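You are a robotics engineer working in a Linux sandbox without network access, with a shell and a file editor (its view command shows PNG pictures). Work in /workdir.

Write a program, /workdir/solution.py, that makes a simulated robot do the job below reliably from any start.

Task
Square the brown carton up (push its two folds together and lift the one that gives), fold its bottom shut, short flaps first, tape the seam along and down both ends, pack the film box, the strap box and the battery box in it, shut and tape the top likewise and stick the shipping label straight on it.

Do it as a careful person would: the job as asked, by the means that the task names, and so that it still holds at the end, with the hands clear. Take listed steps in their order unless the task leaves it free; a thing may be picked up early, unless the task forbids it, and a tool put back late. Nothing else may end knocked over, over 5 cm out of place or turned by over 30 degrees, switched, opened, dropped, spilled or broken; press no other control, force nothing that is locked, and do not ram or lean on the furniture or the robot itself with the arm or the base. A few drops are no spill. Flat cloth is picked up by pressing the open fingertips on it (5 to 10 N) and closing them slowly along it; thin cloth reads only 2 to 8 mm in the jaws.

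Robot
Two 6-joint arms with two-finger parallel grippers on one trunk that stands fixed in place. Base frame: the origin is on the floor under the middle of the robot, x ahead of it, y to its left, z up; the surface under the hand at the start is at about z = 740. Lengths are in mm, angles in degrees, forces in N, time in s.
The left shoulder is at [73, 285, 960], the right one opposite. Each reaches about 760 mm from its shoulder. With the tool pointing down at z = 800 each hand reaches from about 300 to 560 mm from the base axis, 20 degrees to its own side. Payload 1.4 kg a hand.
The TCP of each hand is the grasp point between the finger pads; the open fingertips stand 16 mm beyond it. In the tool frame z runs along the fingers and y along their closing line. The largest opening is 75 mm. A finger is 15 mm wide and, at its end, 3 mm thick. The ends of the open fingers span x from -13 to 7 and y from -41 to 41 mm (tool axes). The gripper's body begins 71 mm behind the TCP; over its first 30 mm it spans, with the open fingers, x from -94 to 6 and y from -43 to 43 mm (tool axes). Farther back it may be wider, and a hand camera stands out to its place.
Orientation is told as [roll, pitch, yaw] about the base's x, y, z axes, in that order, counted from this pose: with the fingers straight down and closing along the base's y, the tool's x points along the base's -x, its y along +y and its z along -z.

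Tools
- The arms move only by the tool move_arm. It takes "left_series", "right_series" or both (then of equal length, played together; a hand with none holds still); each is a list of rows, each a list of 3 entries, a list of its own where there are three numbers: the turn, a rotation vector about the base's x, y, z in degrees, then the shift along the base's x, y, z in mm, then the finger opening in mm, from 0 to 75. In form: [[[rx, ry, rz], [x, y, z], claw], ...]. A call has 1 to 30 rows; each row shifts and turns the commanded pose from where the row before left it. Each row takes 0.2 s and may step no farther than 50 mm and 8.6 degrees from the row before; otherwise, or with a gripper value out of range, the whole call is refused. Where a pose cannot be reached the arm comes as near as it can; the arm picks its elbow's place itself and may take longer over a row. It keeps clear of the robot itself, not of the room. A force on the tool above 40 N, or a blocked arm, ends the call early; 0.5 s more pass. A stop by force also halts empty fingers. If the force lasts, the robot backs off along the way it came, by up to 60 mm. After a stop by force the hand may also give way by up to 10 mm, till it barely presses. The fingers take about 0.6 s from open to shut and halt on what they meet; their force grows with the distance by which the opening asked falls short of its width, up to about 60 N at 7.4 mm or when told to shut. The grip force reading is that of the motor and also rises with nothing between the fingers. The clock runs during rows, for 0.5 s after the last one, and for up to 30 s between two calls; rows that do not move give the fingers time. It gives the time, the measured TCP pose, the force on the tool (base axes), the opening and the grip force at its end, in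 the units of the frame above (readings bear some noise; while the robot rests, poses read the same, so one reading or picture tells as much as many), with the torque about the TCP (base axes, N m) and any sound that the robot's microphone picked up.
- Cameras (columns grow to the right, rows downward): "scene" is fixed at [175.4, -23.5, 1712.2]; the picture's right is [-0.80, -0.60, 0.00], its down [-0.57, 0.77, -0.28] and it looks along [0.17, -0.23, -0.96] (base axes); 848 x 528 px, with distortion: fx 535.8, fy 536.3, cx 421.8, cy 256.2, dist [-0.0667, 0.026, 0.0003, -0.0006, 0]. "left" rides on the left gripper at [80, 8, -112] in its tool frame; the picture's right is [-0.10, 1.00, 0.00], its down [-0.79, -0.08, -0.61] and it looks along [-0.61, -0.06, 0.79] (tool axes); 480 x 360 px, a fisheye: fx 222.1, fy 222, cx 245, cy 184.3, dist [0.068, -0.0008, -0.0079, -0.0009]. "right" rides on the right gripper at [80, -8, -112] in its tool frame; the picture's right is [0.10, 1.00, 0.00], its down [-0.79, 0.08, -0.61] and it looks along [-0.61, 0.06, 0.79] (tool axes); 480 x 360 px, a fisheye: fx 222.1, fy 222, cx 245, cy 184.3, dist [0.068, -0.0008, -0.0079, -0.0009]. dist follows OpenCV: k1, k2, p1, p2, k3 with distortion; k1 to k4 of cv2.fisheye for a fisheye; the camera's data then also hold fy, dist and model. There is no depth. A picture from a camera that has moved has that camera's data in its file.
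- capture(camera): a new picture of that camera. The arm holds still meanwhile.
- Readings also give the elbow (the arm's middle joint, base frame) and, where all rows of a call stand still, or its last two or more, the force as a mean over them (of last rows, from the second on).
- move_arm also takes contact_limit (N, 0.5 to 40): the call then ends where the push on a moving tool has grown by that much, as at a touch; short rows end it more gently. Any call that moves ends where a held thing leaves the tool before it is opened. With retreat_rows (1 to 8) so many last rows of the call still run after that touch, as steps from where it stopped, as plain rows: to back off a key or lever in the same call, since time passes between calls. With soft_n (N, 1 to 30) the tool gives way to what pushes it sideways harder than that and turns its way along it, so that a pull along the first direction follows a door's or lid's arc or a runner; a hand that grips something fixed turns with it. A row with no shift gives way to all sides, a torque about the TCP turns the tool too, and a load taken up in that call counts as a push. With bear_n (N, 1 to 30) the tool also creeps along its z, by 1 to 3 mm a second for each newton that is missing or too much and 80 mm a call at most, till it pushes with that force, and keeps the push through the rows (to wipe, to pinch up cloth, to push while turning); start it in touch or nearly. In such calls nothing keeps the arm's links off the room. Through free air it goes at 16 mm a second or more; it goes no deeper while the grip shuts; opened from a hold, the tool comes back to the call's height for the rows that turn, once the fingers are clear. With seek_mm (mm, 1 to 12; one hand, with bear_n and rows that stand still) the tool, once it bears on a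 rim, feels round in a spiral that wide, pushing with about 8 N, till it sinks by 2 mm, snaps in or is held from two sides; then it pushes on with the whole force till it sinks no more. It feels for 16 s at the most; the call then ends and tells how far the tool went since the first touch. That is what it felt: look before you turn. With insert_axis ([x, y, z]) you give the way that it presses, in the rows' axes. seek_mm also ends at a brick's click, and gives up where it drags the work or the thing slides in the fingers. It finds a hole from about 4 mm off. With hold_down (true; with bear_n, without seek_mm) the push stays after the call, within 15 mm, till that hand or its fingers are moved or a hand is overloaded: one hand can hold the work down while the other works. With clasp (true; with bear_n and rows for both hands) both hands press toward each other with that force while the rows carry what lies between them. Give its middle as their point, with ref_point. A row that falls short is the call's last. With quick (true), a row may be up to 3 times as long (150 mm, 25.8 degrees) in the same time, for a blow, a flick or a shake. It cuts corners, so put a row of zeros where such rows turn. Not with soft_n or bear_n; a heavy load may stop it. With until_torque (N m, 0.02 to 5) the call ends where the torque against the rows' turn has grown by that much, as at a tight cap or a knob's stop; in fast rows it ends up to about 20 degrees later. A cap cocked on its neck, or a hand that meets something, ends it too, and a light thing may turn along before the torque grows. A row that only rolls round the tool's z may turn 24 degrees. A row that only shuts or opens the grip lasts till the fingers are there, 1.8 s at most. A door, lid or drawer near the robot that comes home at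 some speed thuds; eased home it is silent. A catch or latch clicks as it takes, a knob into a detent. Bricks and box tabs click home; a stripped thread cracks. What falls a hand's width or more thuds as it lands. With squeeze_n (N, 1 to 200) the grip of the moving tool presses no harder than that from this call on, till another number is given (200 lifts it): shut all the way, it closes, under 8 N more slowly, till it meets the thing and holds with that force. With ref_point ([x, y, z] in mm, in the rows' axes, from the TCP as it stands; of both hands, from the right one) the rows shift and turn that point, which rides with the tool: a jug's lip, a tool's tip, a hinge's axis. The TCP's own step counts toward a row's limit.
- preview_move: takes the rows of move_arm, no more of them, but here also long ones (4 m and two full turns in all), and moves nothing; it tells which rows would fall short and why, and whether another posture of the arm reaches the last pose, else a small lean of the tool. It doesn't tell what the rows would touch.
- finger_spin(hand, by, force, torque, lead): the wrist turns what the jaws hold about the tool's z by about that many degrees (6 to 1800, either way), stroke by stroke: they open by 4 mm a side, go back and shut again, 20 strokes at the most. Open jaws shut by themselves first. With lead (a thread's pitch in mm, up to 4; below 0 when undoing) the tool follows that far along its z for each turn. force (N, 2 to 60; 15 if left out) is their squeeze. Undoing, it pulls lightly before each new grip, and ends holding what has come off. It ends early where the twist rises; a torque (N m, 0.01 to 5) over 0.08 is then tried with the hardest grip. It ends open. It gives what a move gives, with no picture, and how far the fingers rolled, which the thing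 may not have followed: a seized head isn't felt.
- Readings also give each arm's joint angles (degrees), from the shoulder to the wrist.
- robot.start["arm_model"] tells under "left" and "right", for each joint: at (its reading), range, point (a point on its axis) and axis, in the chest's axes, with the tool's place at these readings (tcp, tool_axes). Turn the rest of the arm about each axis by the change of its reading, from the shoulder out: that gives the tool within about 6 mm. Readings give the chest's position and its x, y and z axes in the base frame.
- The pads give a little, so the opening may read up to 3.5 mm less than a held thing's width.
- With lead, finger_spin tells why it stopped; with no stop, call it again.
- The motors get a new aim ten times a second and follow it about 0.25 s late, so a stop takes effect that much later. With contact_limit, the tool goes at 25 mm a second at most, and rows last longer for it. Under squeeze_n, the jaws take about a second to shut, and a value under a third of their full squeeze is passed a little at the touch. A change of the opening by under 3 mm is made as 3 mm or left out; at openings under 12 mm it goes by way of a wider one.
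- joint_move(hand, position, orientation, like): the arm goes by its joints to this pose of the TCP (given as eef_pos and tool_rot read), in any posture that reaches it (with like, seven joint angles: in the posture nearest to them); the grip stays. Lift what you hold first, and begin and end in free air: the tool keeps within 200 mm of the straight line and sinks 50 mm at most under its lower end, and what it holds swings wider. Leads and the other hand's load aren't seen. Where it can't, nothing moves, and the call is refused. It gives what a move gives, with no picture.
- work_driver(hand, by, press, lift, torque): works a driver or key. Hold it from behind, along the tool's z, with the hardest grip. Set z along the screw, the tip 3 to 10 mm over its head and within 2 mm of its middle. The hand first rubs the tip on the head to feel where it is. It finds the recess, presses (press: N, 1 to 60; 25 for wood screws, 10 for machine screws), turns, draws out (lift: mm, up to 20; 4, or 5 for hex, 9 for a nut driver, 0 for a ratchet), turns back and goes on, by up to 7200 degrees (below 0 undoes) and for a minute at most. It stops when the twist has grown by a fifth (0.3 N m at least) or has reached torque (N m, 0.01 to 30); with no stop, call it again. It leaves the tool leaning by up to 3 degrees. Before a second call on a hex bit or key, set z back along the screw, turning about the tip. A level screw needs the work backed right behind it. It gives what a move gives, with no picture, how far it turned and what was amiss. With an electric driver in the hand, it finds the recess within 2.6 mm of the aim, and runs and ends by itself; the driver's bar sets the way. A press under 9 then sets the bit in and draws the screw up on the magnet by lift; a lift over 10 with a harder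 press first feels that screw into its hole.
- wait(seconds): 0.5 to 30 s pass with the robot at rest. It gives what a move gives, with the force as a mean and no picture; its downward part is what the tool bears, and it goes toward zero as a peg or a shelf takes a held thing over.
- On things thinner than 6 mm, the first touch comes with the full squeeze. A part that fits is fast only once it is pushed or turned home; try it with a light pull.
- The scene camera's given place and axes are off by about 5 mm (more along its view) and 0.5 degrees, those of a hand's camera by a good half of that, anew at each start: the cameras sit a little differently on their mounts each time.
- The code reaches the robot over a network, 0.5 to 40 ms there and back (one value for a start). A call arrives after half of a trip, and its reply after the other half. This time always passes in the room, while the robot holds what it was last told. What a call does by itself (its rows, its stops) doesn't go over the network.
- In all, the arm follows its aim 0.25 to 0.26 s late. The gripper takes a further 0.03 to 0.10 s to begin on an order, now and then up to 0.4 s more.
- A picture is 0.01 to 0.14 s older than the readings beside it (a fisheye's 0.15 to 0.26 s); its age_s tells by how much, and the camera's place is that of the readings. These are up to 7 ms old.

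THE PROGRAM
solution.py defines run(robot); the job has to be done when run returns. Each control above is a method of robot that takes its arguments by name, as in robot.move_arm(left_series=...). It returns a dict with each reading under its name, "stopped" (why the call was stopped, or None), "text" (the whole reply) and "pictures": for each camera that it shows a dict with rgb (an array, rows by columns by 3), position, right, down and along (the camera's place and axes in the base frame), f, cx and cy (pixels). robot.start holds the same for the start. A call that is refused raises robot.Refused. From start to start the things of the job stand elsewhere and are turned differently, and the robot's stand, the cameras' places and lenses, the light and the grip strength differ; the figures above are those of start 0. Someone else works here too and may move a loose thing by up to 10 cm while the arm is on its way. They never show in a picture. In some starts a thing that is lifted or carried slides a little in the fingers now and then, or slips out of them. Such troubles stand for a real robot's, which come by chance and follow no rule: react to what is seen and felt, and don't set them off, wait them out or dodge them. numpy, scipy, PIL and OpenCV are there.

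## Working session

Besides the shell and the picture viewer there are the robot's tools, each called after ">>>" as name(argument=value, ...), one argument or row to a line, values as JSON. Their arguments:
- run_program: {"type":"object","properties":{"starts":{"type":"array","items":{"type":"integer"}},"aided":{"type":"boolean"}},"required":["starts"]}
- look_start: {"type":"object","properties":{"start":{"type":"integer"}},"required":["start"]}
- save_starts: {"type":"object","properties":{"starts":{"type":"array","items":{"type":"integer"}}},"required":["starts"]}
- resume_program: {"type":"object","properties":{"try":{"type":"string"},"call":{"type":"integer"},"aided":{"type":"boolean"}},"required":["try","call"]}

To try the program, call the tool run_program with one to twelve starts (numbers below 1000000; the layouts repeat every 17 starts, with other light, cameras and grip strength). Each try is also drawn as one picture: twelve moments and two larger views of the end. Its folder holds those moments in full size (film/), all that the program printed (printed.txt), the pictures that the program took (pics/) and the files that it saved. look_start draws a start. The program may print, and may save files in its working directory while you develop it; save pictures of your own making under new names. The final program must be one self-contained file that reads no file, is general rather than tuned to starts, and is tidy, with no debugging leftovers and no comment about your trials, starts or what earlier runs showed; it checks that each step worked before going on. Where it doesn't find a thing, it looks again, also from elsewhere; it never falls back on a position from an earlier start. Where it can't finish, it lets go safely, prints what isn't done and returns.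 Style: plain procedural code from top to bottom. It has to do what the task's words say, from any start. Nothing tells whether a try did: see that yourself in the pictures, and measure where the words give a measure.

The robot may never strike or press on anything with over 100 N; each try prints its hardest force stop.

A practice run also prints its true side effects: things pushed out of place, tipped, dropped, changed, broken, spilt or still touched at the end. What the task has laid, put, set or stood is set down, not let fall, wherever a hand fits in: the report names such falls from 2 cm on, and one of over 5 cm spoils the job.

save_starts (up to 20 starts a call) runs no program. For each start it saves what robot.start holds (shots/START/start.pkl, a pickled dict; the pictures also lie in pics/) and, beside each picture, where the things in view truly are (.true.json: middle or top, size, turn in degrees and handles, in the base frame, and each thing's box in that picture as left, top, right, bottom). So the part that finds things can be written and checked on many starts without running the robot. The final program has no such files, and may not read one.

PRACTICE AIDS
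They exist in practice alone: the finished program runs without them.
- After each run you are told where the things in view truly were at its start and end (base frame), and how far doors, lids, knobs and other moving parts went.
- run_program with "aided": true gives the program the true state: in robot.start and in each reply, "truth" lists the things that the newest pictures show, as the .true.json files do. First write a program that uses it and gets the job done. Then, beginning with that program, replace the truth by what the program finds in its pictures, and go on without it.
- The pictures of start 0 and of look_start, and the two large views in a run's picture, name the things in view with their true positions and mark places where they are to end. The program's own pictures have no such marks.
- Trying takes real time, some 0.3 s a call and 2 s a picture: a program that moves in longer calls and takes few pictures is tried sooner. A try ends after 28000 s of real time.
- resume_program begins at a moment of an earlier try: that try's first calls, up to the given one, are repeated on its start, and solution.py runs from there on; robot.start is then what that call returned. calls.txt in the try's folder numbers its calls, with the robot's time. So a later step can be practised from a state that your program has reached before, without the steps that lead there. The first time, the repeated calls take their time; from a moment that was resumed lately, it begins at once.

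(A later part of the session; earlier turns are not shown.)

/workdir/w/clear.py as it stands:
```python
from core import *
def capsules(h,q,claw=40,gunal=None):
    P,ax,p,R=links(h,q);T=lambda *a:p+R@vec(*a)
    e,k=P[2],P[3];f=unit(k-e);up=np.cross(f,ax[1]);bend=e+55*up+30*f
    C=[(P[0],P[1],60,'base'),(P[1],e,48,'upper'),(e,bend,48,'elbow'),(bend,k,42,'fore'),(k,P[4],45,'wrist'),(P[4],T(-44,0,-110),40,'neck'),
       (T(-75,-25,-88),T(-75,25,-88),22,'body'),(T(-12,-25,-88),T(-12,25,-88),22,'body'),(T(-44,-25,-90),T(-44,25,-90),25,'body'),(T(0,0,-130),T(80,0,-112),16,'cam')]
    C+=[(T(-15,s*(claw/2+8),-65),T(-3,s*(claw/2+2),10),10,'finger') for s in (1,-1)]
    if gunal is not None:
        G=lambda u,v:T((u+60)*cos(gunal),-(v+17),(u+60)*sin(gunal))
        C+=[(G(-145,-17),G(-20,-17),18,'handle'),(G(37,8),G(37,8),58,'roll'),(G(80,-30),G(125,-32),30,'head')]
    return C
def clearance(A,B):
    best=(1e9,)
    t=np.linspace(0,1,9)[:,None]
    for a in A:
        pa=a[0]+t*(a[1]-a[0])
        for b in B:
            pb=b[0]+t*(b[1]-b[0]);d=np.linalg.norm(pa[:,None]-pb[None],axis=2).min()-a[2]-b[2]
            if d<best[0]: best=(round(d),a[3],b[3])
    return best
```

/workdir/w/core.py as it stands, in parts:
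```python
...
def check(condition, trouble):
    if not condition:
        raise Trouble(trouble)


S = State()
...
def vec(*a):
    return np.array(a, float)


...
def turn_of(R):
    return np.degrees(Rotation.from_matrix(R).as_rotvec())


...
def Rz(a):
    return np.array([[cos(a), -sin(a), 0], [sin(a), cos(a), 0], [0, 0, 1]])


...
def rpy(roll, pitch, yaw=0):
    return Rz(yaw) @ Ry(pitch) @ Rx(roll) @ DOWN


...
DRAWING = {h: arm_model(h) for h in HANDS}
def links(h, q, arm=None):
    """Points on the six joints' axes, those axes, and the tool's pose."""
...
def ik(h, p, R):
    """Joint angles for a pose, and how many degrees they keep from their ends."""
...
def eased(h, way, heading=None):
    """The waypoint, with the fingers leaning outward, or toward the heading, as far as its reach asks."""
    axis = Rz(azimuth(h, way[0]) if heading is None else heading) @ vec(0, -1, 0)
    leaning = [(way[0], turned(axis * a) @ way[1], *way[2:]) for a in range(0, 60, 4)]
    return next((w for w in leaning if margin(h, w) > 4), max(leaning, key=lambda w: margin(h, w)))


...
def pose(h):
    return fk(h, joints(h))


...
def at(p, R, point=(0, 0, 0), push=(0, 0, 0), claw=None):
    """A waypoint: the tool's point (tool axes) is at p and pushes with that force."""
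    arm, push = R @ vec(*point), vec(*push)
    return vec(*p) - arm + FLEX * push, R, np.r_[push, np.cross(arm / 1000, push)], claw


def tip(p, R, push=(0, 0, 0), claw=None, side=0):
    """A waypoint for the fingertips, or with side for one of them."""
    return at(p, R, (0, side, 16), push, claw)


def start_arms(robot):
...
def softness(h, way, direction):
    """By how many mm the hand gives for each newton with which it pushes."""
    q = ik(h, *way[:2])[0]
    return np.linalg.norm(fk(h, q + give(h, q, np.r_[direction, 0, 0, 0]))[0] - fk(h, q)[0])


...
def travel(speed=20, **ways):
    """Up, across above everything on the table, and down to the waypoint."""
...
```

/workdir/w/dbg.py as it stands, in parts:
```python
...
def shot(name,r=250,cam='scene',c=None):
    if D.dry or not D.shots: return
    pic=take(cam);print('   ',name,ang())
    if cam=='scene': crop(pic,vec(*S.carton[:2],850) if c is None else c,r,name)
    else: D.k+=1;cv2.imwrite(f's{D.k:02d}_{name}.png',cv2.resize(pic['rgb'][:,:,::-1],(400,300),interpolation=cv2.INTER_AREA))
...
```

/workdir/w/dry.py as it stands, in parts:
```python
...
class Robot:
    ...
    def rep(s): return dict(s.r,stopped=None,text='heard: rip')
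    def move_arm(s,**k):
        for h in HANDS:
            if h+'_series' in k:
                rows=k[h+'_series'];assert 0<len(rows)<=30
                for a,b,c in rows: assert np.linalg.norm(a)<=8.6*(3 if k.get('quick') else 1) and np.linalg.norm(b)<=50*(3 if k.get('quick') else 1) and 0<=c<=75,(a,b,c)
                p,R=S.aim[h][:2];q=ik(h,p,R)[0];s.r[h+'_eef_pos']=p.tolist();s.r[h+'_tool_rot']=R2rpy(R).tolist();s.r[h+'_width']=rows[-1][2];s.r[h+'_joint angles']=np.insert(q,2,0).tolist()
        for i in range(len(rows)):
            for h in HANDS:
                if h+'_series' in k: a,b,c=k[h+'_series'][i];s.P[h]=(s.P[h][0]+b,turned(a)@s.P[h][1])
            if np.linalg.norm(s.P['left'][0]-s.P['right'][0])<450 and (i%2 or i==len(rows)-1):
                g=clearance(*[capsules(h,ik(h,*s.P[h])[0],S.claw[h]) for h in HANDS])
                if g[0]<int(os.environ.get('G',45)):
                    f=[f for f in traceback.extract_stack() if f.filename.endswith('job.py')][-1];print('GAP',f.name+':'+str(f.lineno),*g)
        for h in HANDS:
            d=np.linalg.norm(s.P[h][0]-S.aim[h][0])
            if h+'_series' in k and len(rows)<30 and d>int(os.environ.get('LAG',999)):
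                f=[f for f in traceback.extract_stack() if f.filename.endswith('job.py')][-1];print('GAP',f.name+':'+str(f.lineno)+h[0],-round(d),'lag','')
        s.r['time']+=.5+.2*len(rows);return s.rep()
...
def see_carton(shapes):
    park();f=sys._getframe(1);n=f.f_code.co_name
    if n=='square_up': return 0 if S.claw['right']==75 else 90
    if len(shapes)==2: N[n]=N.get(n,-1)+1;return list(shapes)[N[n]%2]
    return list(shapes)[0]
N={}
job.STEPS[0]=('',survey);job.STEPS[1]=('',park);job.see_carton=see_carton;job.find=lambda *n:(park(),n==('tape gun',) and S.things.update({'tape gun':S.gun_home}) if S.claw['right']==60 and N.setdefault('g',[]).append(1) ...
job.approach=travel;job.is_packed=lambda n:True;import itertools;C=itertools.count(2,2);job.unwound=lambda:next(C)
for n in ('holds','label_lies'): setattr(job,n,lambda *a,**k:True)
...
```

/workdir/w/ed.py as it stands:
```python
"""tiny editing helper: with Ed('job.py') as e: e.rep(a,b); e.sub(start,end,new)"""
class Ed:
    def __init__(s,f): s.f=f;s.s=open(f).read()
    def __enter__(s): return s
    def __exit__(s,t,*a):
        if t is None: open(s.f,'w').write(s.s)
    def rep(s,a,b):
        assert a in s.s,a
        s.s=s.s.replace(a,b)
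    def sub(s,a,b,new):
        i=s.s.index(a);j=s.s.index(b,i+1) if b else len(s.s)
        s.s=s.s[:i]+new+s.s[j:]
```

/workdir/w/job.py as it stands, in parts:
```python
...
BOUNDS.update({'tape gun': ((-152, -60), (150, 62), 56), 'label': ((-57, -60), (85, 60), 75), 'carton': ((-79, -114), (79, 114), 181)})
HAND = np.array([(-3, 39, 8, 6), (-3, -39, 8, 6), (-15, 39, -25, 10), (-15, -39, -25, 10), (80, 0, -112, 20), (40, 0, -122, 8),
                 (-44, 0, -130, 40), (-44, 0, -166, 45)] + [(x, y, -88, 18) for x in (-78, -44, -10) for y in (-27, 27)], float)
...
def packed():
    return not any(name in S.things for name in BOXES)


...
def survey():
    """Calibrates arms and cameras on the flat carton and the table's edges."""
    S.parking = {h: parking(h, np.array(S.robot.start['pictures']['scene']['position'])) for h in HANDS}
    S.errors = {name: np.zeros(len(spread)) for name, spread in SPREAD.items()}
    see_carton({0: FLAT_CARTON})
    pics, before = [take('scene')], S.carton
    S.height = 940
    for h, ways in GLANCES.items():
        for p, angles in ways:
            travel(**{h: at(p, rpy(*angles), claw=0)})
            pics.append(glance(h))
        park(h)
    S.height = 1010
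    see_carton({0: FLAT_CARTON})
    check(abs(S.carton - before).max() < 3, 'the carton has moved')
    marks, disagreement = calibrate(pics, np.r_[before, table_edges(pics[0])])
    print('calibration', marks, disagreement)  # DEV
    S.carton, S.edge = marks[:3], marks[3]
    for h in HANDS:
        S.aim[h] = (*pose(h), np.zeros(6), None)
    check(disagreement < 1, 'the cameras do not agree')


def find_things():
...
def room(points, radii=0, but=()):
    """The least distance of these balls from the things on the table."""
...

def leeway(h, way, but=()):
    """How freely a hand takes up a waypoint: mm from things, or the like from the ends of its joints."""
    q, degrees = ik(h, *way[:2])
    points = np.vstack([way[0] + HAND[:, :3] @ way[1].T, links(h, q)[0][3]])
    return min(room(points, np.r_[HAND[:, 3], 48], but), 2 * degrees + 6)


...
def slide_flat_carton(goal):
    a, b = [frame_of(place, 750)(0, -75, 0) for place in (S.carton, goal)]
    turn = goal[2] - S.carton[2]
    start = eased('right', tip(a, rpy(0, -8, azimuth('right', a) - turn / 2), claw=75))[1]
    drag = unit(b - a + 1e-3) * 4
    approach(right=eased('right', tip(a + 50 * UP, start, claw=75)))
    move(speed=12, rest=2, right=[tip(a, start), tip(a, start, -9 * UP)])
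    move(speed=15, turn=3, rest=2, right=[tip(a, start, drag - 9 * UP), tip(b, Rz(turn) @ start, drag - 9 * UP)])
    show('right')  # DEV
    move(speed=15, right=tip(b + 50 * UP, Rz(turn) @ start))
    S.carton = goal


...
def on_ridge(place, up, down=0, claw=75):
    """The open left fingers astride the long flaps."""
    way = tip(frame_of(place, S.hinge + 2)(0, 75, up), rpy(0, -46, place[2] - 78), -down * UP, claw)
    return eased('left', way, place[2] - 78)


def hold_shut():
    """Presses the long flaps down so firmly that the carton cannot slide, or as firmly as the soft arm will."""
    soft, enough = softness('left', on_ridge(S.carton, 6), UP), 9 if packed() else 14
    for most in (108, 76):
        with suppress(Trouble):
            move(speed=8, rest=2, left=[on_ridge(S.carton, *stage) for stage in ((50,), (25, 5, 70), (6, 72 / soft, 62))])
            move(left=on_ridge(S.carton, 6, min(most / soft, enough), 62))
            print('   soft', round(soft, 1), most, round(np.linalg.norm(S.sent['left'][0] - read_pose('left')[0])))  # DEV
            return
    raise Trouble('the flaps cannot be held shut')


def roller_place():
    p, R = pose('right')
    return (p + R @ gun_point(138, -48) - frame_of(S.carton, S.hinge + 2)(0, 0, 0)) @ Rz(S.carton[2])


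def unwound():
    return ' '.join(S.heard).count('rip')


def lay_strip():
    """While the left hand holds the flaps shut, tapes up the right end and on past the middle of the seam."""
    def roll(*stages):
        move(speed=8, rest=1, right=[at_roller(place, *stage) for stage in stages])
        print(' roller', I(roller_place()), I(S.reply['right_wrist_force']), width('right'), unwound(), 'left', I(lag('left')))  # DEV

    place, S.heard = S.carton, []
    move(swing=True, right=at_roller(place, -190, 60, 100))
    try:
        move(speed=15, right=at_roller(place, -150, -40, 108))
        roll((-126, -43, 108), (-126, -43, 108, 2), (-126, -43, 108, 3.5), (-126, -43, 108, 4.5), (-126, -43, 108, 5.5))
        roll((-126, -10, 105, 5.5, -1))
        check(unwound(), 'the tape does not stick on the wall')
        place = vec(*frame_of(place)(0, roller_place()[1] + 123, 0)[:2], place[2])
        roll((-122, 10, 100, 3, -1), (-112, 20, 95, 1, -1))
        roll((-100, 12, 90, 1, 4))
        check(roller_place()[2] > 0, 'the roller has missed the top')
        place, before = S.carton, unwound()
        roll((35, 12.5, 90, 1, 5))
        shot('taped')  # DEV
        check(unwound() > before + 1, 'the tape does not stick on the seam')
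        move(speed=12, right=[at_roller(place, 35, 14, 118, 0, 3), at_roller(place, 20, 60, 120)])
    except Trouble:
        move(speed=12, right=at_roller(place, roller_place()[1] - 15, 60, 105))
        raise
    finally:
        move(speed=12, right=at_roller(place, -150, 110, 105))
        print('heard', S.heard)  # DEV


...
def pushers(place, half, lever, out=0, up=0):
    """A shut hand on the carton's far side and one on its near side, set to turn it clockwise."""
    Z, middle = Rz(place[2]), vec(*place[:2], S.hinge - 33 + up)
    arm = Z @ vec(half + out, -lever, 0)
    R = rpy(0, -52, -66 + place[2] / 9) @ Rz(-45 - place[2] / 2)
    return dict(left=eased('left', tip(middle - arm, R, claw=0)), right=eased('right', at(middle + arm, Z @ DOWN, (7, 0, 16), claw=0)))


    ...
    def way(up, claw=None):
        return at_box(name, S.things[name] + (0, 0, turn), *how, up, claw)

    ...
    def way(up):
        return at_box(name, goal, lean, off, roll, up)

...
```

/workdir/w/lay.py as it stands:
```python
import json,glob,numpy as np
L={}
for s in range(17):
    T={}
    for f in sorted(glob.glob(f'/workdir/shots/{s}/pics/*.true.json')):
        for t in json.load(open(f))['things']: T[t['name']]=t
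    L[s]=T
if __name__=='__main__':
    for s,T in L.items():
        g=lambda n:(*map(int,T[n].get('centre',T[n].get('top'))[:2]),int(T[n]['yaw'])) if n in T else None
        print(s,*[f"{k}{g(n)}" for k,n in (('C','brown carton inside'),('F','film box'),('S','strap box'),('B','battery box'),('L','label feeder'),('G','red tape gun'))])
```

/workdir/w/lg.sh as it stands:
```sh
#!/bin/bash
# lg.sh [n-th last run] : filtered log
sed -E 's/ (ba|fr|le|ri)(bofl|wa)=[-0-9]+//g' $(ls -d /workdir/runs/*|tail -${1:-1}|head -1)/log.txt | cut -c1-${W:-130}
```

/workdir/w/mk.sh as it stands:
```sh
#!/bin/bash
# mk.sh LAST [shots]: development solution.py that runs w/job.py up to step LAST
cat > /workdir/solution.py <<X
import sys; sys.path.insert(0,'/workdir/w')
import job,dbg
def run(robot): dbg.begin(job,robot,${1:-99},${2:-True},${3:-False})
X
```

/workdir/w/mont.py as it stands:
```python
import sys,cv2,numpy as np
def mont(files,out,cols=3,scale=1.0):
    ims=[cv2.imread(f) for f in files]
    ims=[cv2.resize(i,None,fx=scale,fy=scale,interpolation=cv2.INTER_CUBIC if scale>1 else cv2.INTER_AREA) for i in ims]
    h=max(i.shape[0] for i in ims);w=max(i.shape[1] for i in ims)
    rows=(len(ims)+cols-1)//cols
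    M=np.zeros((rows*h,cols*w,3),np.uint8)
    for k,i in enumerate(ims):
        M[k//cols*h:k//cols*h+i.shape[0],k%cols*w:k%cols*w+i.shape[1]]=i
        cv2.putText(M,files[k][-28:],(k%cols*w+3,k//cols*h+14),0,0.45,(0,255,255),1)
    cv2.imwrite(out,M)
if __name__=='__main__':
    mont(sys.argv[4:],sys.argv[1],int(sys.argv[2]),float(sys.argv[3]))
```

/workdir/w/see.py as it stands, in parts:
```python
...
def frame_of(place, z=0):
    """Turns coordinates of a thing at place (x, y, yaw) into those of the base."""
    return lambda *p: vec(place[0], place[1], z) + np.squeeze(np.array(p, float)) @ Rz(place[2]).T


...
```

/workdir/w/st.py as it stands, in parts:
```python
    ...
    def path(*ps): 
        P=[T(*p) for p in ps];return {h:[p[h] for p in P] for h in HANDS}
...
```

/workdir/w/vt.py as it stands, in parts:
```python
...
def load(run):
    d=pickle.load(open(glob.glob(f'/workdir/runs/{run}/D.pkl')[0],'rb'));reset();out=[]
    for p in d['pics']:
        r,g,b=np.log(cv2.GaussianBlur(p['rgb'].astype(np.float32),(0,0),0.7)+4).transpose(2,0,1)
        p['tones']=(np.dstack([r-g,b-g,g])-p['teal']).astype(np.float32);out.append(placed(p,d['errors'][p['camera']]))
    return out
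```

View /workdir/w/a.png

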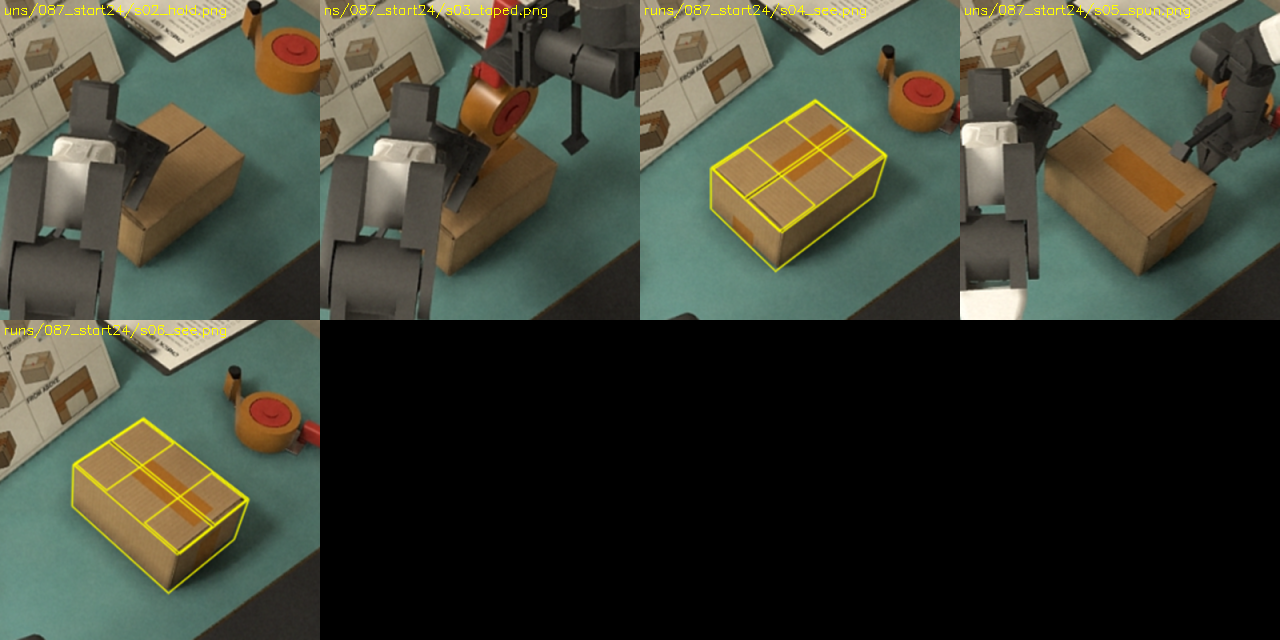

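```bash
cd /workdir/w; cat > ../solution.py <<'E'
import sys,re; sys.path.insert(0,'/workdir/w')
from core import *
np.set_printoptions(precision=1,suppress=True,linewidth=200)
def I(a): return '['+' '.join(str(int(round(x))) for x in a)+']'
def run(robot):
    sys.stdout=open('log.txt','w',buffering=1)
    start_arms(robot);S.height=900
    travel(right=at((300,-600,1050),rpy(0,-20,-50)))
    h='left';first=1
    for R,y,z in [(rpy(0,-52,-66)@Rz(-45),y,z) for y in (-290,-230,-130) for z in (780,815,885,1010)]+[(rpy(0,-52,-80)@Rz(-45),-230,815),(rpy(0,-40,-66)@Rz(-45),-230,815),(rpy(0,-10,-60),-100,815),(rpy(0,-10,-60),0,815)]:
        def ok(x):
            p0,R0=S.sent[h];a=tip((400,y,z),R);b=tip((x,y,z),R)
            t=robot.preview_move(left_series=[[turn_of(R@R0.T).tolist(),(a[0]-p0).tolist(),0],[[0,0,0],(b[0]-a[0]).tolist(),0]])['text']
            return t
        lo,hi=100,380
        while hi-lo>4:
            m=(lo+hi)/2;t=ok(m)
            if 'row 2' in t and 'short' in t: lo=m;why=t
            else: hi=m
        P=links(h,ik(h,*tip((hi,y,z),R)[:2])[0])[0]
        print(y,z,'x',round(hi),'elbow',I(P[2]),'knuckle',I(P[3]),'wrist',I(P[4]),re.sub(r'\s+',' ',why)[:250 if first else 0], 'body' in why);first=0
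E
```

```text
(no output)
```

>>> run_program(
  starts=[24],
  aided=true,
)

```text
start 24: the program ran to its end; ended at 5 s after 113 calls; force stops 0; side effects: none; picture: runs/088_start24/film.png
truly, at the start (base frame, mm): brown carton middle [391.0, -138.0, 742.0], turned -86.0 degrees; film box middle [529.0, 60.0, 759.0], turned 175.0 degrees; brown carton inside top [346.0, -141.0, 818.0], turned -86.0 degrees; strap box middle [367.0, 78.0, 760.0], turned 55.0 degrees; battery box middle [363.0, 308.0, 755.0], turned 100.0 degrees; shipping label middle [500.0, 229.0, 815.0], turned -72.0 degrees; brown carton front bottom flap middle [302.0, -144.0, 742.0], turned to 0.0 degrees (shut 90.0, open 0.0); brown carton left wall middle [388.0, -103.0, 748.0], turned to 2.0 degrees (shut 90.0, open 0.0); brown carton left bottom flap middle [304.0, -109.0, 748.0], turned to 0.0 degrees (shut 90.0, open 0.0); brown carton back wall middle [401.0, -288.0, 751.0], turned to 178.0 degrees (shut 90.0, open 0.0); brown carton back bottom flap middle [313.0, -294.0, 751.0], turned to 0.0 degrees (shut 90.0, open 0.0); brown carton left top flap middle [473.0, -97.0, 748.0], turned to 0.0 degrees (shut 90.0, open 0.0); brown carton front top flap middle [480.0, -132.0, 742.0], turned to 0.0 degrees (shut 90.0, open 0.0); brown carton back top flap middle [490.0, -281.0, 751.0], turned to 0.0 degrees (shut 90.0, open 0.0); red tape gun middle [414.0, -516.0, 769.0], turned 10.0 degrees; carton leaflet middle [739.0, -114.0, 873.0], turned -79.0 degrees
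truly, at the end (base frame, mm): brown carton middle [391.0, -138.0, 742.0], turned -86.0 degrees; film box middle [529.0, 60.0, 759.0], turned 175.0 degrees; brown carton inside top [346.0, -141.0, 818.0], turned -86.0 degrees; strap box middle [367.0, 78.0, 760.0], turned 55.0 degrees; battery box middle [363.0, 308.0, 755.0], turned 100.0 degrees; shipping label middle [500.0, 229.0, 815.0], turned -72.0 degrees; red tape gun middle [414.0, -516.0, 769.0], turned 10.0 degrees; label feeder middle [525.0, 237.0, 777.0], turned -72.0 degrees; brown carton right bottom flap middle [319.0, -329.0, 744.0], turned to -0.0 degrees (shut 90.0, open 0.0); brown carton right wall middle [404.0, -323.0, 744.0], turned to 2.0 degrees (shut 90.0, open 0.0); brown carton back bottom flap middle [313.0, -294.0, 751.0], turned to 0.0 degrees (shut 90.0, open 0.0)
truly, parts that move: brown carton front bottom flap turns from 90 (shut) to 0 (open) degrees: 0 at the start, 0 to 0 on the way, 0 at the end; brown carton left wall turns from 90 (shut) to 0 (open) degrees: 2 at the start, 2 to 2 on the way, 2 at the end; brown carton left bottom flap turns from 90 (shut) to 0 (open) degrees: 0 at the start, 0 to 0 on the way, 0 at the end; brown carton back wall turns from 90 (shut) to 0 (open) degrees: 178 at the start, 178 to 178 on the way, 178 at the end; brown carton back bottom flap turns from 90 (shut) to 0 (open) degrees: 0 at the start, 0 to 0 on the way, 0 at the end; brown carton left top flap turns from 90 (shut) to 0 (open) degrees: 0 at the start, 0 to 0 on the way, 0 at the end; brown carton front top flap turns from 90 (shut) to 0 (open) degrees: 0 at the start, 0 to 0 on the way, 0 at the end; brown carton back top flap turns from 90 (shut) to 0 (open) degrees: 0 at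 the start, 0 to 0 on the way, 0 at the end
```

```bash
cd /workdir/w; W=360 ./lg.sh
```

```text
-290 780 x 290 elbow [159 80 1104] knuckle [244 -110 962] wrist [268 -164 917] left hand would fall short: row 2 (row 2: the arm would meet the robot's body; short by 5.0 mm and 0.0 degrees; no clear posture reaches the last pose from here; it does with the tool turned by [-12.0, 2.0, -8.0] degrees about the base axes) True
-290 815 x 290 elbow [154 90 1120] knuckle [244 -110 997] wrist [268 -164 952]  True
-290 885 x 177 elbow [97 120 1167] knuckle [143 -107 1068] wrist [154 -164 1022]  False
-290 1010 x 102 elbow [67 145 1187] knuckle [78 -107 1194] wrist [80 -164 1147]  False
-230 780 x 290 elbow [158 109 1138] knuckle [241 -52 962] wrist [268 -104 917]  True
-230 815 x 290 elbow [151 124 1154] knuckle [241 -52 997] wrist [268 -104 952]  True
-230 885 x 113 elbow [70 169 1199] knuckle [87 -47 1069] wrist [91 -104 1022]  True
-230 1010 x 102 elbow [65 204 1213] knuckle [77 -47 1194] wrist [80 -104 1147]  True
-130 780 x 290 elbow [158 157 1175] knuckle [235 44 963] wrist [268 -4 917]  True
-130 815 x 290 elbow [144 178 1191] knuckle [235 44 998] wrist [268 -4 952]  True
-130 885 x 104 elbow [63 253 1223] knuckle [78 53 1069] wrist [82 -4 1022]  True
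-130 1010 x 104 elbow [60 303 1223] knuckle [78 53 1194] wrist [82 -4 1147]  True
-230 815 x 260 elbow [151 124 1155] knuckle [242 -51 999] wrist [269 -102 952]  True
-230 815 x 196 elbow [113 120 1164] knuckle [173 -87 1032] wrist [187 -132 975]  True
-100 815 x 212 elbow [128 123 1162] knuckle [213 -98 1075] wrist [217 -110 1002]  True
0 815 x 214 elbow [115 194 1205] knuckle [214 1 1075] wrist [220 -10 1002]  True
```

```bash
cd /workdir/w; python3 - <<'E'
from core import *
np.set_printoptions(precision=0,suppress=True,linewidth=200)
S.arm=dict(DRAWING)
P=rpy(0,-52,-66)@Rz(-45)
for R,p in ((P,(290,-290,780)),(P,(290,-130,815)),(P,(113,-230,885)),(rpy(0,-52,-80)@Rz(-45),(260,-230,815)),(rpy(0,-40,-66)@Rz(-45),(196,-230,815)),(rpy(0,-10,-60),(212,-100,815)),(rpy(0,-10,-60),(214,0,815))):
    w=tip(p,R);print(p,'cam',w[0]+R@vec(80,8,-112),'mount',w[0]+R@vec(40,0,-122),'body',*[w[0]+R@vec(x,y,-88) for x in (-94,6) for y in (-43,43)])
E
```

```text
(290, -290, 780) cam [ 187. -184.  810.] mount [ 213. -186.  843.] body [ 314. -255.  920.] [ 354. -196.  872.] [ 232. -244.  865.] [ 272. -185.  817.]
(290, -130, 815) cam [187. -24. 845.] mount [213. -26. 878.] body [314. -95. 955.] [354. -36. 907.] [232. -84. 900.] [272. -25. 852.]
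(113, -230, 885) cam [  10. -124.  915.] mount [  36. -126.  948.] body [ 137. -195. 1025.] [ 177. -136.  977.] [  55. -184.  970.] [  95. -125.  922.]
(260, -230, 815) cam [ 186. -102.  845.] mount [ 210. -111.  878.] body [ 292. -202.  955.] [ 345. -154.  907.] [ 214. -171.  900.] [ 268. -124.  852.]
(196, -230, 815) cam [  97. -132.  873.] mount [ 125. -141.  903.] body [ 232. -222.  957.] [ 269. -155.  918.] [ 145. -201.  911.] [ 182. -134.  872.]
(212, -100, 815) cam [168.  -9. 927.] mount [180. -45. 944.] body [ 212. -186.  934.] [ 286. -143.  934.] [ 163. -101.  916.] [237. -58. 916.]
(214, 0, 815) cam [170.  91. 927.] mount [182.  55. 944.] body [214. -86. 934.] [288. -43. 934.] [165.  -1. 916.] [239.  42. 916.]
```

```bash
cd /workdir/w; python3 - <<'E'
from ed import *
with Ed('dry.py') as e:
    e.rep("""            if np.linalg.norm(s.P['left'][0]""","""            for h in HANDS:
                c=s.P[h][0]+s.P[h][1]@vec(80,0,-112)
                if h+'_series' in k and c[0]<197 and abs(c[1])<330 and c[2]<1080:
                    f=[f for f in traceback.extract_stack() if f.filename.endswith('job.py')][-1];print('GAP',f.name+':'+str(f.lineno)+h[0],round(c[0])-200,'trunk',f'{c[1]:.0f},{c[2]:.0f}')
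            if np.linalg.norm(s.P['left'][0]""")
with Ed('job.py') as e:
    e.rep("""    return min(room(points, np.r_[HAND[:, 3], 48], but), 2 * degrees + 6)
""","""    return min(room(points, np.r_[HAND[:, 3], 48], but), 2 * degrees + 6, off_trunk(way))
""")
    e.rep("""def leeway(h""",'''def off_trunk(way):
    """By how many mm the hand's camera keeps clear of the robot's trunk."""
    x, y, z = way[0] + way[1] @ CAMERA
    return max(x - 192, abs(y) - 330, z - 1080)


def leeway(h''')
    e.rep("HAND = np.array(","CAMERA = vec(80, 0, -112)\nHAND = np.array(")
    e.rep("(80, 0, -112, 20), (40","(*CAMERA, 20), (40")
    e.rep("""    R = rpy(0, -52, -66 + place[2] / 9) @ Rz(-45 - place[2] / 2)
    return dict(left=eased('left', tip(middle - arm, R, claw=0)), right=eased('right', at(middle + arm, Z @ DOWN, (7, 0, 16), claw=0)))
""","""    ways = [eased('left', tip(middle - arm, rpy(0, -52, place[2] / 9 - 66 - k) @ Rz(k - 45 - place[2] / 2), claw=0)) for k in range(0, 25, 2)]
    return dict(left=next((way for way in ways if off_trunk(way) > 15), ways[-1]),
                right=eased('right', at(middle + arm, Z @ DOWN, (7, 0, 16), claw=0)))
""")
    e.rep("""        place = vec(*frame_of(place)(0, roller_place()[1] + 123, 0)[:2], place[2])
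        roll((-122, 10, 100, 3, -1), (-112, 20, 95, 1, -1))
        roll((-100, 12, 90, 1, 4))
        check(roller_place()[2] > 0, 'the roller has missed the top')
        place, before = S.carton, unwound()
        roll((35, 12.5, 90, 1, 5))
        shot('taped')  # DEV
        check(unwound() > before + 1, 'the tape does not stick on the seam')
""","""        slid, rise = roller_place()[1:] + (123, 10)
        roll((slid - 122, 14 - rise, 100, 3, -1), (slid - 112, 21 - rise, 95, 1, -1))
        roll((slid - 100, 12, 90, 1, 4))
        check(roller_place()[2] > 0, 'the roller has missed the top')
        before = unwound()
        roll((35, 12.5, 90, 1, 5))
        shot('taped')  # DEV
        check(unwound() > before + 1, 'the tape does not stick on the seam')
        check('snap' not in ' '.join(S.heard), 'the tape has torn')
""")
    e.rep("""    soft, enough = softness('left', on_ridge(S.carton, 6), UP), 9 if packed() else 14
""","""    soft = softness('left', on_ridge(S.carton, 6), UP)
""")
    e.rep("min(most / soft, enough)","most / soft")
E
time N=0 python3 dry.py 2>&1 | grep -E "^[0-9]|trunk|Error|line" | tr -s ' ' | tr '\n' ';' | cut -c1-3000
```

```text
0 ; GAP 3 stand_up:327r -42 trunk/-241,1070 ; GAP 3 stand_up:328r -28 trunk/-239,1009 ;1 ;2 ; GAP 3 stand_up:327r -15 trunk/-229,1071 ;3 ;4 ; GAP 3 stand_up:327r -13 trunk/-83,1017 ; GAP 3 stand_up:328r -8 trunk/-81,1005 ;5 ; GAP 3 stand_up:327r -11 trunk/-135,1069 ;6 ; GAP 3 stand_up:327r -11 trunk/-158,1041 ;7 ; GAP 3 stand_up:327r -72 trunk/-139,1025 ; GAP 3 stand_up:328r -57 trunk/-134,1007 ; GAP 3 stand_up:330r -21 trunk/-115,998 ; GAP 3 stand_up:331r -17 trunk/-116,1018 ; GAP 3 stand_up:339r -6 trunk/-115,1035 ;8 ; GAP 3 stand_up:327r -19 trunk/-133,1072 ; GAP 3 stand_up:328r -4 trunk/-129,1007 ;9 ; GAP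 3 stand_up:328r -206 trunk/-121,913 ; GAP 3 stand_up:330r -155 trunk/-60,931 ; GAP 3 stand_up:331r -142 trunk/-57,974 ; GAP 3 stand_up:339r -137 trunk/-57,996 ; GAP 15 set_box_down:700l -5 trunk/276,1074 ;10 ; GAP 3 stand_up:327r -16 trunk/-199,1055 ;11 ;12 ; GAP 3 stand_up:327r -11 trunk/-217,1055 ;13 ;14 ; GAP 2 slide_flat_carton:249r -14 trunk/-241,910 ; GAP 2 slide_flat_carton:250r -22 trunk/-245,853 ; GAP 2 slide_flat_carton:251r -4 trunk/-241,854 ; GAP 3 stand_up:327r -43 trunk/-133,1025 ; GAP 3 stand_up:328r -28 trunk/-129,1007 ; GAP 25 fetch_label:799l -5 trunk/292,943 ; GAP 25 fetch_label:800l -8 trunk/290,1040 ; GAP 25 stick_label:810l -9 trunk/289,1062 ;15 ; GAP 3 stand_up:327r -19 trunk/-114,1072 ; GAP 3 stand_up:328r -8 trunk/-109,1009 ;16 ; GAP 3 stand_up:327r -11 trunk/-81,1016 ; GAP 3 stand_up:328r -6 trunk/-79,1004 ;
real	4m27.469s
user	4m27.512s
sys	0m0.074s
```

```bash
cd /workdir/w; sed -i 's/c\[2\]<1080/c[2]<1000/' dry.py; sed -i 's/z - 1080)/z - 1000)/' job.py; N=6 python3 dry.py 9 14 7 | cut -c1-200; python3 - <<'E'
from lay import L
import pickle
G=pickle.load(open('gun.pkl','rb'))
for k in range(17):
    c=L[k]['brown carton inside'];print(k,[round(x) for x in c['top'][:2]],c['yaw']+90,round(G[k][0]-214),end=' | ')
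E
```

```text
9 squaring place [ 420. -110.   20.] work place [ 400. -180.    0.] 
     3 right [ 139. -104. 1010.] [ 120.  -44.  161.   57.  169. -153.] soft 7.4 108 128 soft 7.4 108 128 soft 7.6 108 130 
     GAP 3 stand_up:328r -206 trunk/-121,913 
     GAP 3 stand_up:330r -155 trunk/-60,931 
     GAP 3 stand_up:331r -142 trunk/-57,974 
     GAP 3 stand_up:339r -137 trunk/-57,996 
     GAP 25 stick_label:821 -8 finger/body 
     GAP 25 stick_label:822 -1 finger/body
14 squaring place [ 420. -150.    0.] work place [ 400. -180.    0.] soft 7.4 108 128 soft 7.4 108 128 soft 7.6 108 130 soft 7.6 108 130 
     GAP 2 slide_flat_carton:249r -14 trunk/-241,910 
     GAP 2 slide_flat_carton:250r -22 trunk/-245,853 
     GAP 2 slide_flat_carton:251r -4 trunk/-241,854 
     GAP 3 stand_up:328r -20 trunk/-125,997 
     GAP 25 fetch_label:799l -5 trunk/292,943 
     GAP 25 fetch_label:800l -7 trunk/291,999 
     GAP 25 stick_label:821 -8 finger/body 
     GAP 25 stick_label:822 2 finger/body
7 squaring place [ 445. -120.   -5.] work place [ 430. -180.    0.] 
     3 right [ 286. -145.  896.] [ 23. -34. 178. -21.  85. 101.] soft 7.5 108 128 soft 7.5 108 128 soft 7.7 108 130 
     GAP 3 stand_up:328r -48 trunk/-129,1000 
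     GAP 3 stand_up:330r -21 trunk/-115,998 
     GAP 25 stick_label:821 -7 finger/body 
     GAP 25 stick_label:822 1 finger/body
0 [276, -274] 24.0 150 | 1 [447, -258] -20.0 300 | 2 [405, -255] 0.0 250 | 3 [413, -163] -7.0 300 | 4 [385, -94] 3.0 200 | 5 [316, -230] 12.0 200 | 6 [355, -205] 0.0 200 | 7 [346, -141] 4.0 200 | 8 [430, -156] -1.0 300 | 9 [245, -83] 0.0 150 | 10 [502, -240] -12.0 350 | 11 [400, -152] 32.0 250 | 12 [345, -283] -17.0 200 | 13 [534, -248] -24.0 300 | 14 [229, -120] 1.0 150 | 15 [466, -91] -9.0 350 | 16 [348, -61] 0.0 250 | 
```

```bash
cd /workdir/w; python3 - <<'E'
from ed import *
with Ed('dry.py') as e:
    e.rep("return 0 if S.claw['right']==75 else 90","return 90 if N.get(('fold',K)) else 0")
    e.rep("job.approach=travel;","_f=job.fold_over;job.fold_over=lambda p:(_f(p),N.update({('fold',K):1}))\njob.approach=travel;")
with Ed('job.py') as e:
    e.rep("    a, b = [frame_of(place, 750)(0, -75, 0) for place in (S.carton, goal)]","    a, b = [frame_of(place, 750)(np.clip(310 - S.carton[0], 0, 40), -75, 0) for place in (S.carton, goal)]")
E
./mk.sh 99 True True
```

```text
(no output)
```

>>> resume_program(
  try="081_start24",
  call=484,
  aided=true,
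)

```text
start 24: the program ran to its end; ended at 1226 s after 99 calls; force stops 0; side effects: none; picture: runs/089_start24/film.png
truly, at the start (base frame, mm): brown carton middle [391.0, -138.0, 742.0], turned -86.0 degrees; film box middle [529.0, 60.0, 759.0], turned 175.0 degrees; brown carton inside top [346.0, -141.0, 818.0], turned -86.0 degrees; strap box middle [367.0, 78.0, 760.0], turned 55.0 degrees; battery box middle [363.0, 308.0, 755.0], turned 100.0 degrees; shipping label middle [500.0, 229.0, 815.0], turned -72.0 degrees; brown carton front bottom flap middle [302.0, -144.0, 742.0], turned to 0.0 degrees (shut 90.0, open 0.0); brown carton left wall middle [388.0, -103.0, 748.0], turned to 2.0 degrees (shut 90.0, open 0.0); brown carton left bottom flap middle [304.0, -109.0, 748.0], turned to 0.0 degrees (shut 90.0, open 0.0); brown carton back wall middle [401.0, -288.0, 751.0], turned to 178.0 degrees (shut 90.0, open 0.0); brown carton back bottom flap middle [313.0, -294.0, 751.0], turned to 0.0 degrees (shut 90.0, open 0.0); brown carton left top flap middle [473.0, -97.0, 748.0], turned to 0.0 degrees (shut 90.0, open 0.0); brown carton front top flap middle [480.0, -132.0, 742.0], turned to 0.0 degrees (shut 90.0, open 0.0); brown carton back top flap middle [490.0, -281.0, 751.0], turned to 0.0 degrees (shut 90.0, open 0.0); red tape gun middle [414.0, -516.0, 769.0], turned 10.0 degrees; carton leaflet middle [739.0, -114.0, 873.0], turned -79.0 degrees
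truly, at the end (base frame, mm): brown carton middle [500.0, -185.0, 792.0], turned -88.0 degrees; shipping label middle [500.0, 229.0, 815.0], turned -72.0 degrees
truly, parts that move: brown carton front bottom flap turns from 90 (shut) to 0 (open) degrees: 0 at the start, 0 to 90.1 on the way, 90 at the end; brown carton left wall turns from 90 (shut) to 0 (open) degrees: 2 at the start, 2 to 88.9 on the way, 88.9 at the end; brown carton left bottom flap turns from 90 (shut) to 0 (open) degrees: 0 at the start, 0 to 89.7 on the way, 89.7 at the end; brown carton back wall turns from 90 (shut) to 0 (open) degrees: 178 at the start, 91.1 to 178 on the way, 91.1 at the end; brown carton back bottom flap turns from 90 (shut) to 0 (open) degrees: 0 at the start, 0 to 0 on the way, 0 at the end; brown carton left top flap turns from 90 (shut) to 0 (open) degrees: 0 at the start, 0 to 90 on the way, 90 at the end; brown carton front top flap turns from 90 (shut) to 0 (open) degrees: 0 at the start, 0 to 90.3 on the way, 90.3 at the end; brown carton back top flap turns from 90 (shut) to 0 (open) degrees: 0 at the start, 0 to 89.8 on the way, 89.8 at the end
```

```bash
cd /workdir/w; W=160 ./lg.sh
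```

```text
== step 20 call 484 t 1004.3
  see carton scene [420 -180 5] q0.83 standing  [342 -189 792] 95.0 90
  see tape gun right [409 -500 17] q0.70  true [407 -502 769] 16.0
 r tip[355 -533 749] err[-7 0 -4][0 0 -1] F[-2 0 5] w21.8
STOP row 2 (left hand): the arm was blocked (hand on something outside)
   soft 7.9 76 91
 l tip[415 -100 844] err[1 6 -6][2 0 0] F[0 0 13] w62.0
    hold  batofl=89 frtofl=90 letofl=90 ritofl=95 [341 -190 792] 95.0 90
 roller [3 -125 -38] [5 -10 -4] 21.8 1 left [1 5 -7]
 roller [13 -118 12] [0 -4 -7] 21.8 2 left [1 5 -7]
 roller [14 -98 18] [0 0 -8] 21.8 3 left [0 6 -7]
 roller [4 -86 17] [0 -1 -5] 21.8 3 left [0 6 -7]
 roller [6 42 17] [-3 -4 0] 21.8 6 left [0 5 -7]
    taped  batofl=90 frtofl=90 letofl=90 ritofl=95 [341 -190 792] 95.0 90
heard ['heard: rip', 'heard: rip', 'heard: rip', 'heard: rip, rip, rip', 'heard: snap']
== step 21 call 522 t 1086.7
  see carton scene [418 -180 6] q0.76 standing  [340 -190 792] 96.0 90
 l tip[519 -100 817] err[1 1 4][0 0 0] F[-10 7 1] w0.0
 r tip[339 -267 812] err[-3 -1 -1][0 0 0] F[5 -2 -1] w0.0
    spun  batofl=90 frtofl=90 letofl=90 ritofl=95 [396 -100 792] 5.0 90
  see carton scene [403 -177 -85] q0.76 standing  [396 -100 792] 5.0 90
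== step 22 call 535 t 1119.5
  see carton scene [403 -177 -85] q0.76 standing  [396 -100 792] 5.0 90
 l tip[484 -63 812] err[0 3 -1][0 0 0] F[-8 5 1] w0.0
 r tip[373 -308 810] err[-3 -7 -3][-2 1 0] F[4 -3 -2] w0.0
    spun  batofl=90 frtofl=90 letofl=90 ritofl=95 [493 -178 792] -87.0 90
  see carton scene [418 -182 -176] q0.72 standing  [493 -178 792] -87.0 90
== step 23 call 547 t 1146.0
  see carton scene [418 -182 3] q0.72 standing  [493 -178 792] -87.0 90
  see tape gun right [412 -498 17] q0.78  true [407 -499 769] 17.0
 r tip[362 -530 750] err[-2 1 -4][1 0 0] F[-2 -1 3] w21.8
   soft 7.8 108 115
 l tip[405 -94 842] err[-9 13 -7][4 2 0] F[-3 3 20] w61.6
    hold  batofl=90 frtofl=90 letofl=90 ritofl=95 [497 -183 792] -87.0 90
 roller [4 -128 -37] [4 -10 -4] 21.8 1 left [-9 13 -7]
 roller [-8 -77 12] [0 0 -5] 21.8 2 left [-9 12 -7]
 roller [13 -56 17] [1 -3 -8] 21.8 2 left [-9 13 -8]
 roller [1 -45 10] [-4 -2 -3] 21.8 3 left [-9 13 -7]
 roller [0 42 11] [-3 -4 -2] 21.8 5 left [-8 13 -7]
    taped  batofl=90 frtofl=90 letofl=90 ritofl=95 [497 -184 792] -87.0 90
heard ['heard: rip', 'heard: rip', 'heard: snap, rip', 'heard: rip, rip', 'heard: snap']
Trying to tape the other end of the top: the tape has torn.
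END t 1225.5 calls 583
```

```bash
cd /workdir/w; python3 - <<'E'
from ed import *
with Ed('job.py') as e:
    e.sub("        roll((-126, -10, 105, 5.5, -1))","        check(roller_place()[2] > 0","""        roll((-126, -30, 106, 5.5, -1))
        roll((-126, -38 - roller_place()[2], 104, 5.5, -1))
        check(unwound(), 'the tape does not stick on the wall')
        y, z = roller_place()[1], S.aim['right'][0][2] - pose('right')[0][2]
        roll((y, z - 6, 102, 1, -1), (y + 1, z + 18, 97, 1, -1), (y + 7, z + 20, 95, 1, -1))
        roll((y + 9, 12, 90, 1, 4))
""")
    e.rep("""        y, z = roller_place()[1], S.aim['right'][0][2] - pose('right')[0][2]
""","""        y = roller_place()[1]
""")
    e.rep("""        roll((-126, -38 - roller_place()[2], 104, 5.5, -1))
""","""        z = -30 - roller_place()[2]
        roll((-126, z - 8, 104, 5.5, -1))
""")
E
grep -n -A26 "^def lay_strip" job.py | tail -20
```

```text
495-    move(swing=True, right=at_roller(place, -190, 60, 100))
496-    try:
497-        move(speed=15, right=at_roller(place, -150, -40, 108))
498-        roll((-126, -43, 108), (-126, -43, 108, 2), (-126, -43, 108, 3.5), (-126, -43, 108, 4.5), (-126, -43, 108, 5.5))
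499-        roll((-126, -30, 106, 5.5, -1))
500-        z = -30 - roller_place()[2]
501-        roll((-126, z - 8, 104, 5.5, -1))
502-        check(unwound(), 'the tape does not stick on the wall')
503-        y = roller_place()[1]
504-        roll((y, z - 6, 102, 1, -1), (y + 1, z + 18, 97, 1, -1), (y + 7, z + 20, 95, 1, -1))
505-        roll((y + 9, 12, 90, 1, 4))
506-        check(roller_place()[2] > 0, 'the roller has missed the top')
507-        before = unwound()
508-        roll((35, 12.5, 90, 1, 5))
509-        shot('taped')  # DEV
510-        check(unwound() > before + 1, 'the tape does not stick on the seam')
511-        check('snap' not in ' '.join(S.heard), 'the tape has torn')
512-        move(speed=12, right=[at_roller(place, 35, 14, 118, 0, 3), at_roller(place, 20, 60, 120)])
513-    except Trouble:
514-        move(speed=12, right=at_roller(place, roller_place()[1] - 15, 60, 105))
```

>>> resume_program(
  try="089_start24",
  call=547,
  aided=true,
)

```text
start 24: the program ran to its end; ended at 1325 s after 87 calls; force stops 0; side effects: none; picture: runs/090_start24/film.png
truly, at the start (base frame, mm): brown carton middle [391.0, -138.0, 742.0], turned -86.0 degrees; film box middle [529.0, 60.0, 759.0], turned 175.0 degrees; brown carton inside top [346.0, -141.0, 818.0], turned -86.0 degrees; strap box middle [367.0, 78.0, 760.0], turned 55.0 degrees; battery box middle [363.0, 308.0, 755.0], turned 100.0 degrees; shipping label middle [500.0, 229.0, 815.0], turned -72.0 degrees; brown carton front bottom flap middle [302.0, -144.0, 742.0], turned to 0.0 degrees (shut 90.0, open 0.0); brown carton left wall middle [388.0, -103.0, 748.0], turned to 2.0 degrees (shut 90.0, open 0.0); brown carton left bottom flap middle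 [304.0, -109.0, 748.0], turned to 0.0 degrees (shut 90.0, open 0.0); brown carton back wall middle [401.0, -288.0, 751.0], turned to 178.0 degrees (shut 90.0, open 0.0); brown carton back bottom flap middle [313.0, -294.0, 751.0], turned to 0.0 degrees (shut 90.0, open 0.0); brown carton left top flap middle [473.0, -97.0, 748.0], turned to 0.0 degrees (shut 90.0, open 0.0); brown carton front top flap middle [480.0, -132.0, 742.0], turned to 0.0 degrees (shut 90.0, open 0.0); brown carton back top flap middle [490.0, -281.0, 751.0], turned to 0.0 degrees (shut 90.0, open 0.0); red tape gun middle [414.0, -516.0, 769.0], turned 10.0 degrees; carton leaflet middle [739.0, -114.0, 873.0], turned -79.0 degrees
truly, at the end (base frame, mm): brown carton middle [498.0, -184.0, 792.0], turned -88.0 degrees; shipping label middle [454.0, -184.0, 845.0], turned -177.0 degrees
truly, parts that move: brown carton front bottom flap turns from 90 (shut) to 0 (open) degrees: 0 at the start, 0 to 0 on the way, 0 at the end; brown carton left wall turns from 90 (shut) to 0 (open) degrees: 2 at the start, 2 to 88.9 on the way, 88.9 at the end; brown carton left bottom flap turns from 90 (shut) to 0 (open) degrees: 0 at the start, 0 to 89.7 on the way, 89.7 at the end; brown carton back wall turns from 90 (shut) to 0 (open) degrees: 178 at the start, 91.1 to 178 on the way, 91.1 at the end; brown carton back bottom flap turns from 90 (shut) to 0 (open) degrees: 0 at the start, 0 to 90 on the way, 90 at the end; brown carton left top flap turns from 90 (shut) to 0 (open) degrees: 0 at the start, 0 to 90 on the way, 90 at the end; brown carton front top flap turns from 90 (shut) to 0 (open) degrees: 0 at the start, 0 to 90.3 on the way, 90.3 at the end; brown carton back top flap turns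 from 90 (shut) to 0 (open) degrees: 0 at the start, 0 to 89.8 on the way, 89.7 at the end
```

```bash
cd /workdir/w; W=160 ./lg.sh
```

```text
== step 23 call 547 t 1146.1
  see carton scene [418 -182 4] q0.72 standing  [493 -178 792] -87.0 90
  see tape gun right [412 -498 17] q0.78  true [407 -499 769] 17.0
 r tip[362 -530 751] err[-2 1 -3][1 0 0] F[-2 0 5] w21.8
   soft 7.8 108 114
 l tip[403 -93 841] err[-10 14 -8][4 2 0] F[-4 4 20] w61.8
    hold  batofl=90 frtofl=90 letofl=90 ritofl=95 [497 -183 792] -87.0 90
 roller [5 -127 -36] [4 -11 -4] 21.8 1 left [-10 14 -8]
 roller [8 -128 -20] [0 -6 -9] 21.8 2 left [-10 14 -8]
 roller [11 -128 -5] [0 -7 -9] 21.8 2 left [-10 14 -8]
 roller [9 -112 24] [1 -2 -6] 21.8 2 left [-10 14 -8]
 roller [-2 -108 11] [4 -2 1] 21.8 3 left [-10 13 -7]
 roller [1 44 11] [-3 -4 -3] 21.8 6 left [-10 13 -7]
    taped  batofl=90 frtofl=90 letofl=90 ritofl=95 [497 -183 792] -87.0 90
heard ['heard: rip', 'heard: rip', 'heard: rip', 'heard: rip, rip, rip', 'heard: snap']
== step 24 call 580 t 1217.1
  see tape gun scene [409 -497 18] q0.82  
== step 25 call 583 t 1224.6
  see carton scene [423 -188 2] q0.68 standing  [498 -184 792] -88.0 90
  see carton right [419 -192 3] q0.71 standing  batofl=90 frtofl=90 letofl=90 ritofl=95 [498 -184 792] -88.0 90
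label (90, 15) 12
  see label left [508 227 18] q0.85  true [500 229 815] -72.0
 l tip[470 212 816] err[2 -2 1][0 0 0] F[-4 0 5] w39.8
    label  batofl=90 frtofl=90 letofl=90 [498 -184 792] -88.0 90
 l tip[396 190 958] err[3 0 3][-2 -1 0] F[0 1 -4] w0.2
    held  batofl=90 frtofl=90 letofl=90 [498 -184 792] -88.0 90
 l tip[449 -153 861] err[-1 -1 1][0 -1 0] F[0 -1 3] w0.2
    lay  batofl=90 frtofl=90 letofl=90 ritofl=95
 r tip[448 -222 844] err[-5 4 -2][0 1 1] F[4 0 10] w0.0
    laid  batofl=90 frtofl=90 letofl=90 ritofl=95
  see carton scene [423 -188 2] q0.58 standing  [498 -184 792] -88.0 90
  see carton right [419 -191 2] q0.58 standing  batofl=90 frtofl=90 letofl=90 ritofl=95 [498 -184 792] -88.0 90
  see carton left [419 -191 2] q0.58 standing  batofl=90 letofl=90 [498 -184 792] -88.0 90
The carton is packed, taped and labelled.
END t 1325.5 calls 634
```

```bash
cd /workdir/w; ls ../runs/090_start24/ ../runs/090_start24/pics | tr '\n' ' ' | cut -c1-900; python3 mont.py a.png 4 0.8 $(ls ../runs/090_start24/s0[4-9]*.png ../runs/090_start24/s1[0-1]*.png)
```

```text
../runs/090_start24/: D.pkl calls.txt film film.png log.txt pics printed.txt s01_see.png s02_hold.png s03_taped.png s04_see.png s05_see.png s06_label.png s07_held.png s08_lay.png s09_laid.png s10_see.png s11_see.png s12_see.png solution.py  ../runs/090_start24/pics: 609_scene.json 609_scene.png 610_scene.json 610_scene.png 614_right.json 614_right.png 621_scene.json 621_scene.png 624_scene.json 624_scene.png 633_scene.json 633_scene.png 645_scene.json 645_scene.png 646_scene.json 646_scene.png 649_right.json 649_right.png 654_left.json 654_left.png 656_scene.json 656_scene.png 660_left.json 660_left.png 665_scene.json 665_scene.png 672_scene.json 672_scene.png 688_scene.json 688_scene.png 691_right.json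 691_right.png 695_left.json 695_left.png 
```

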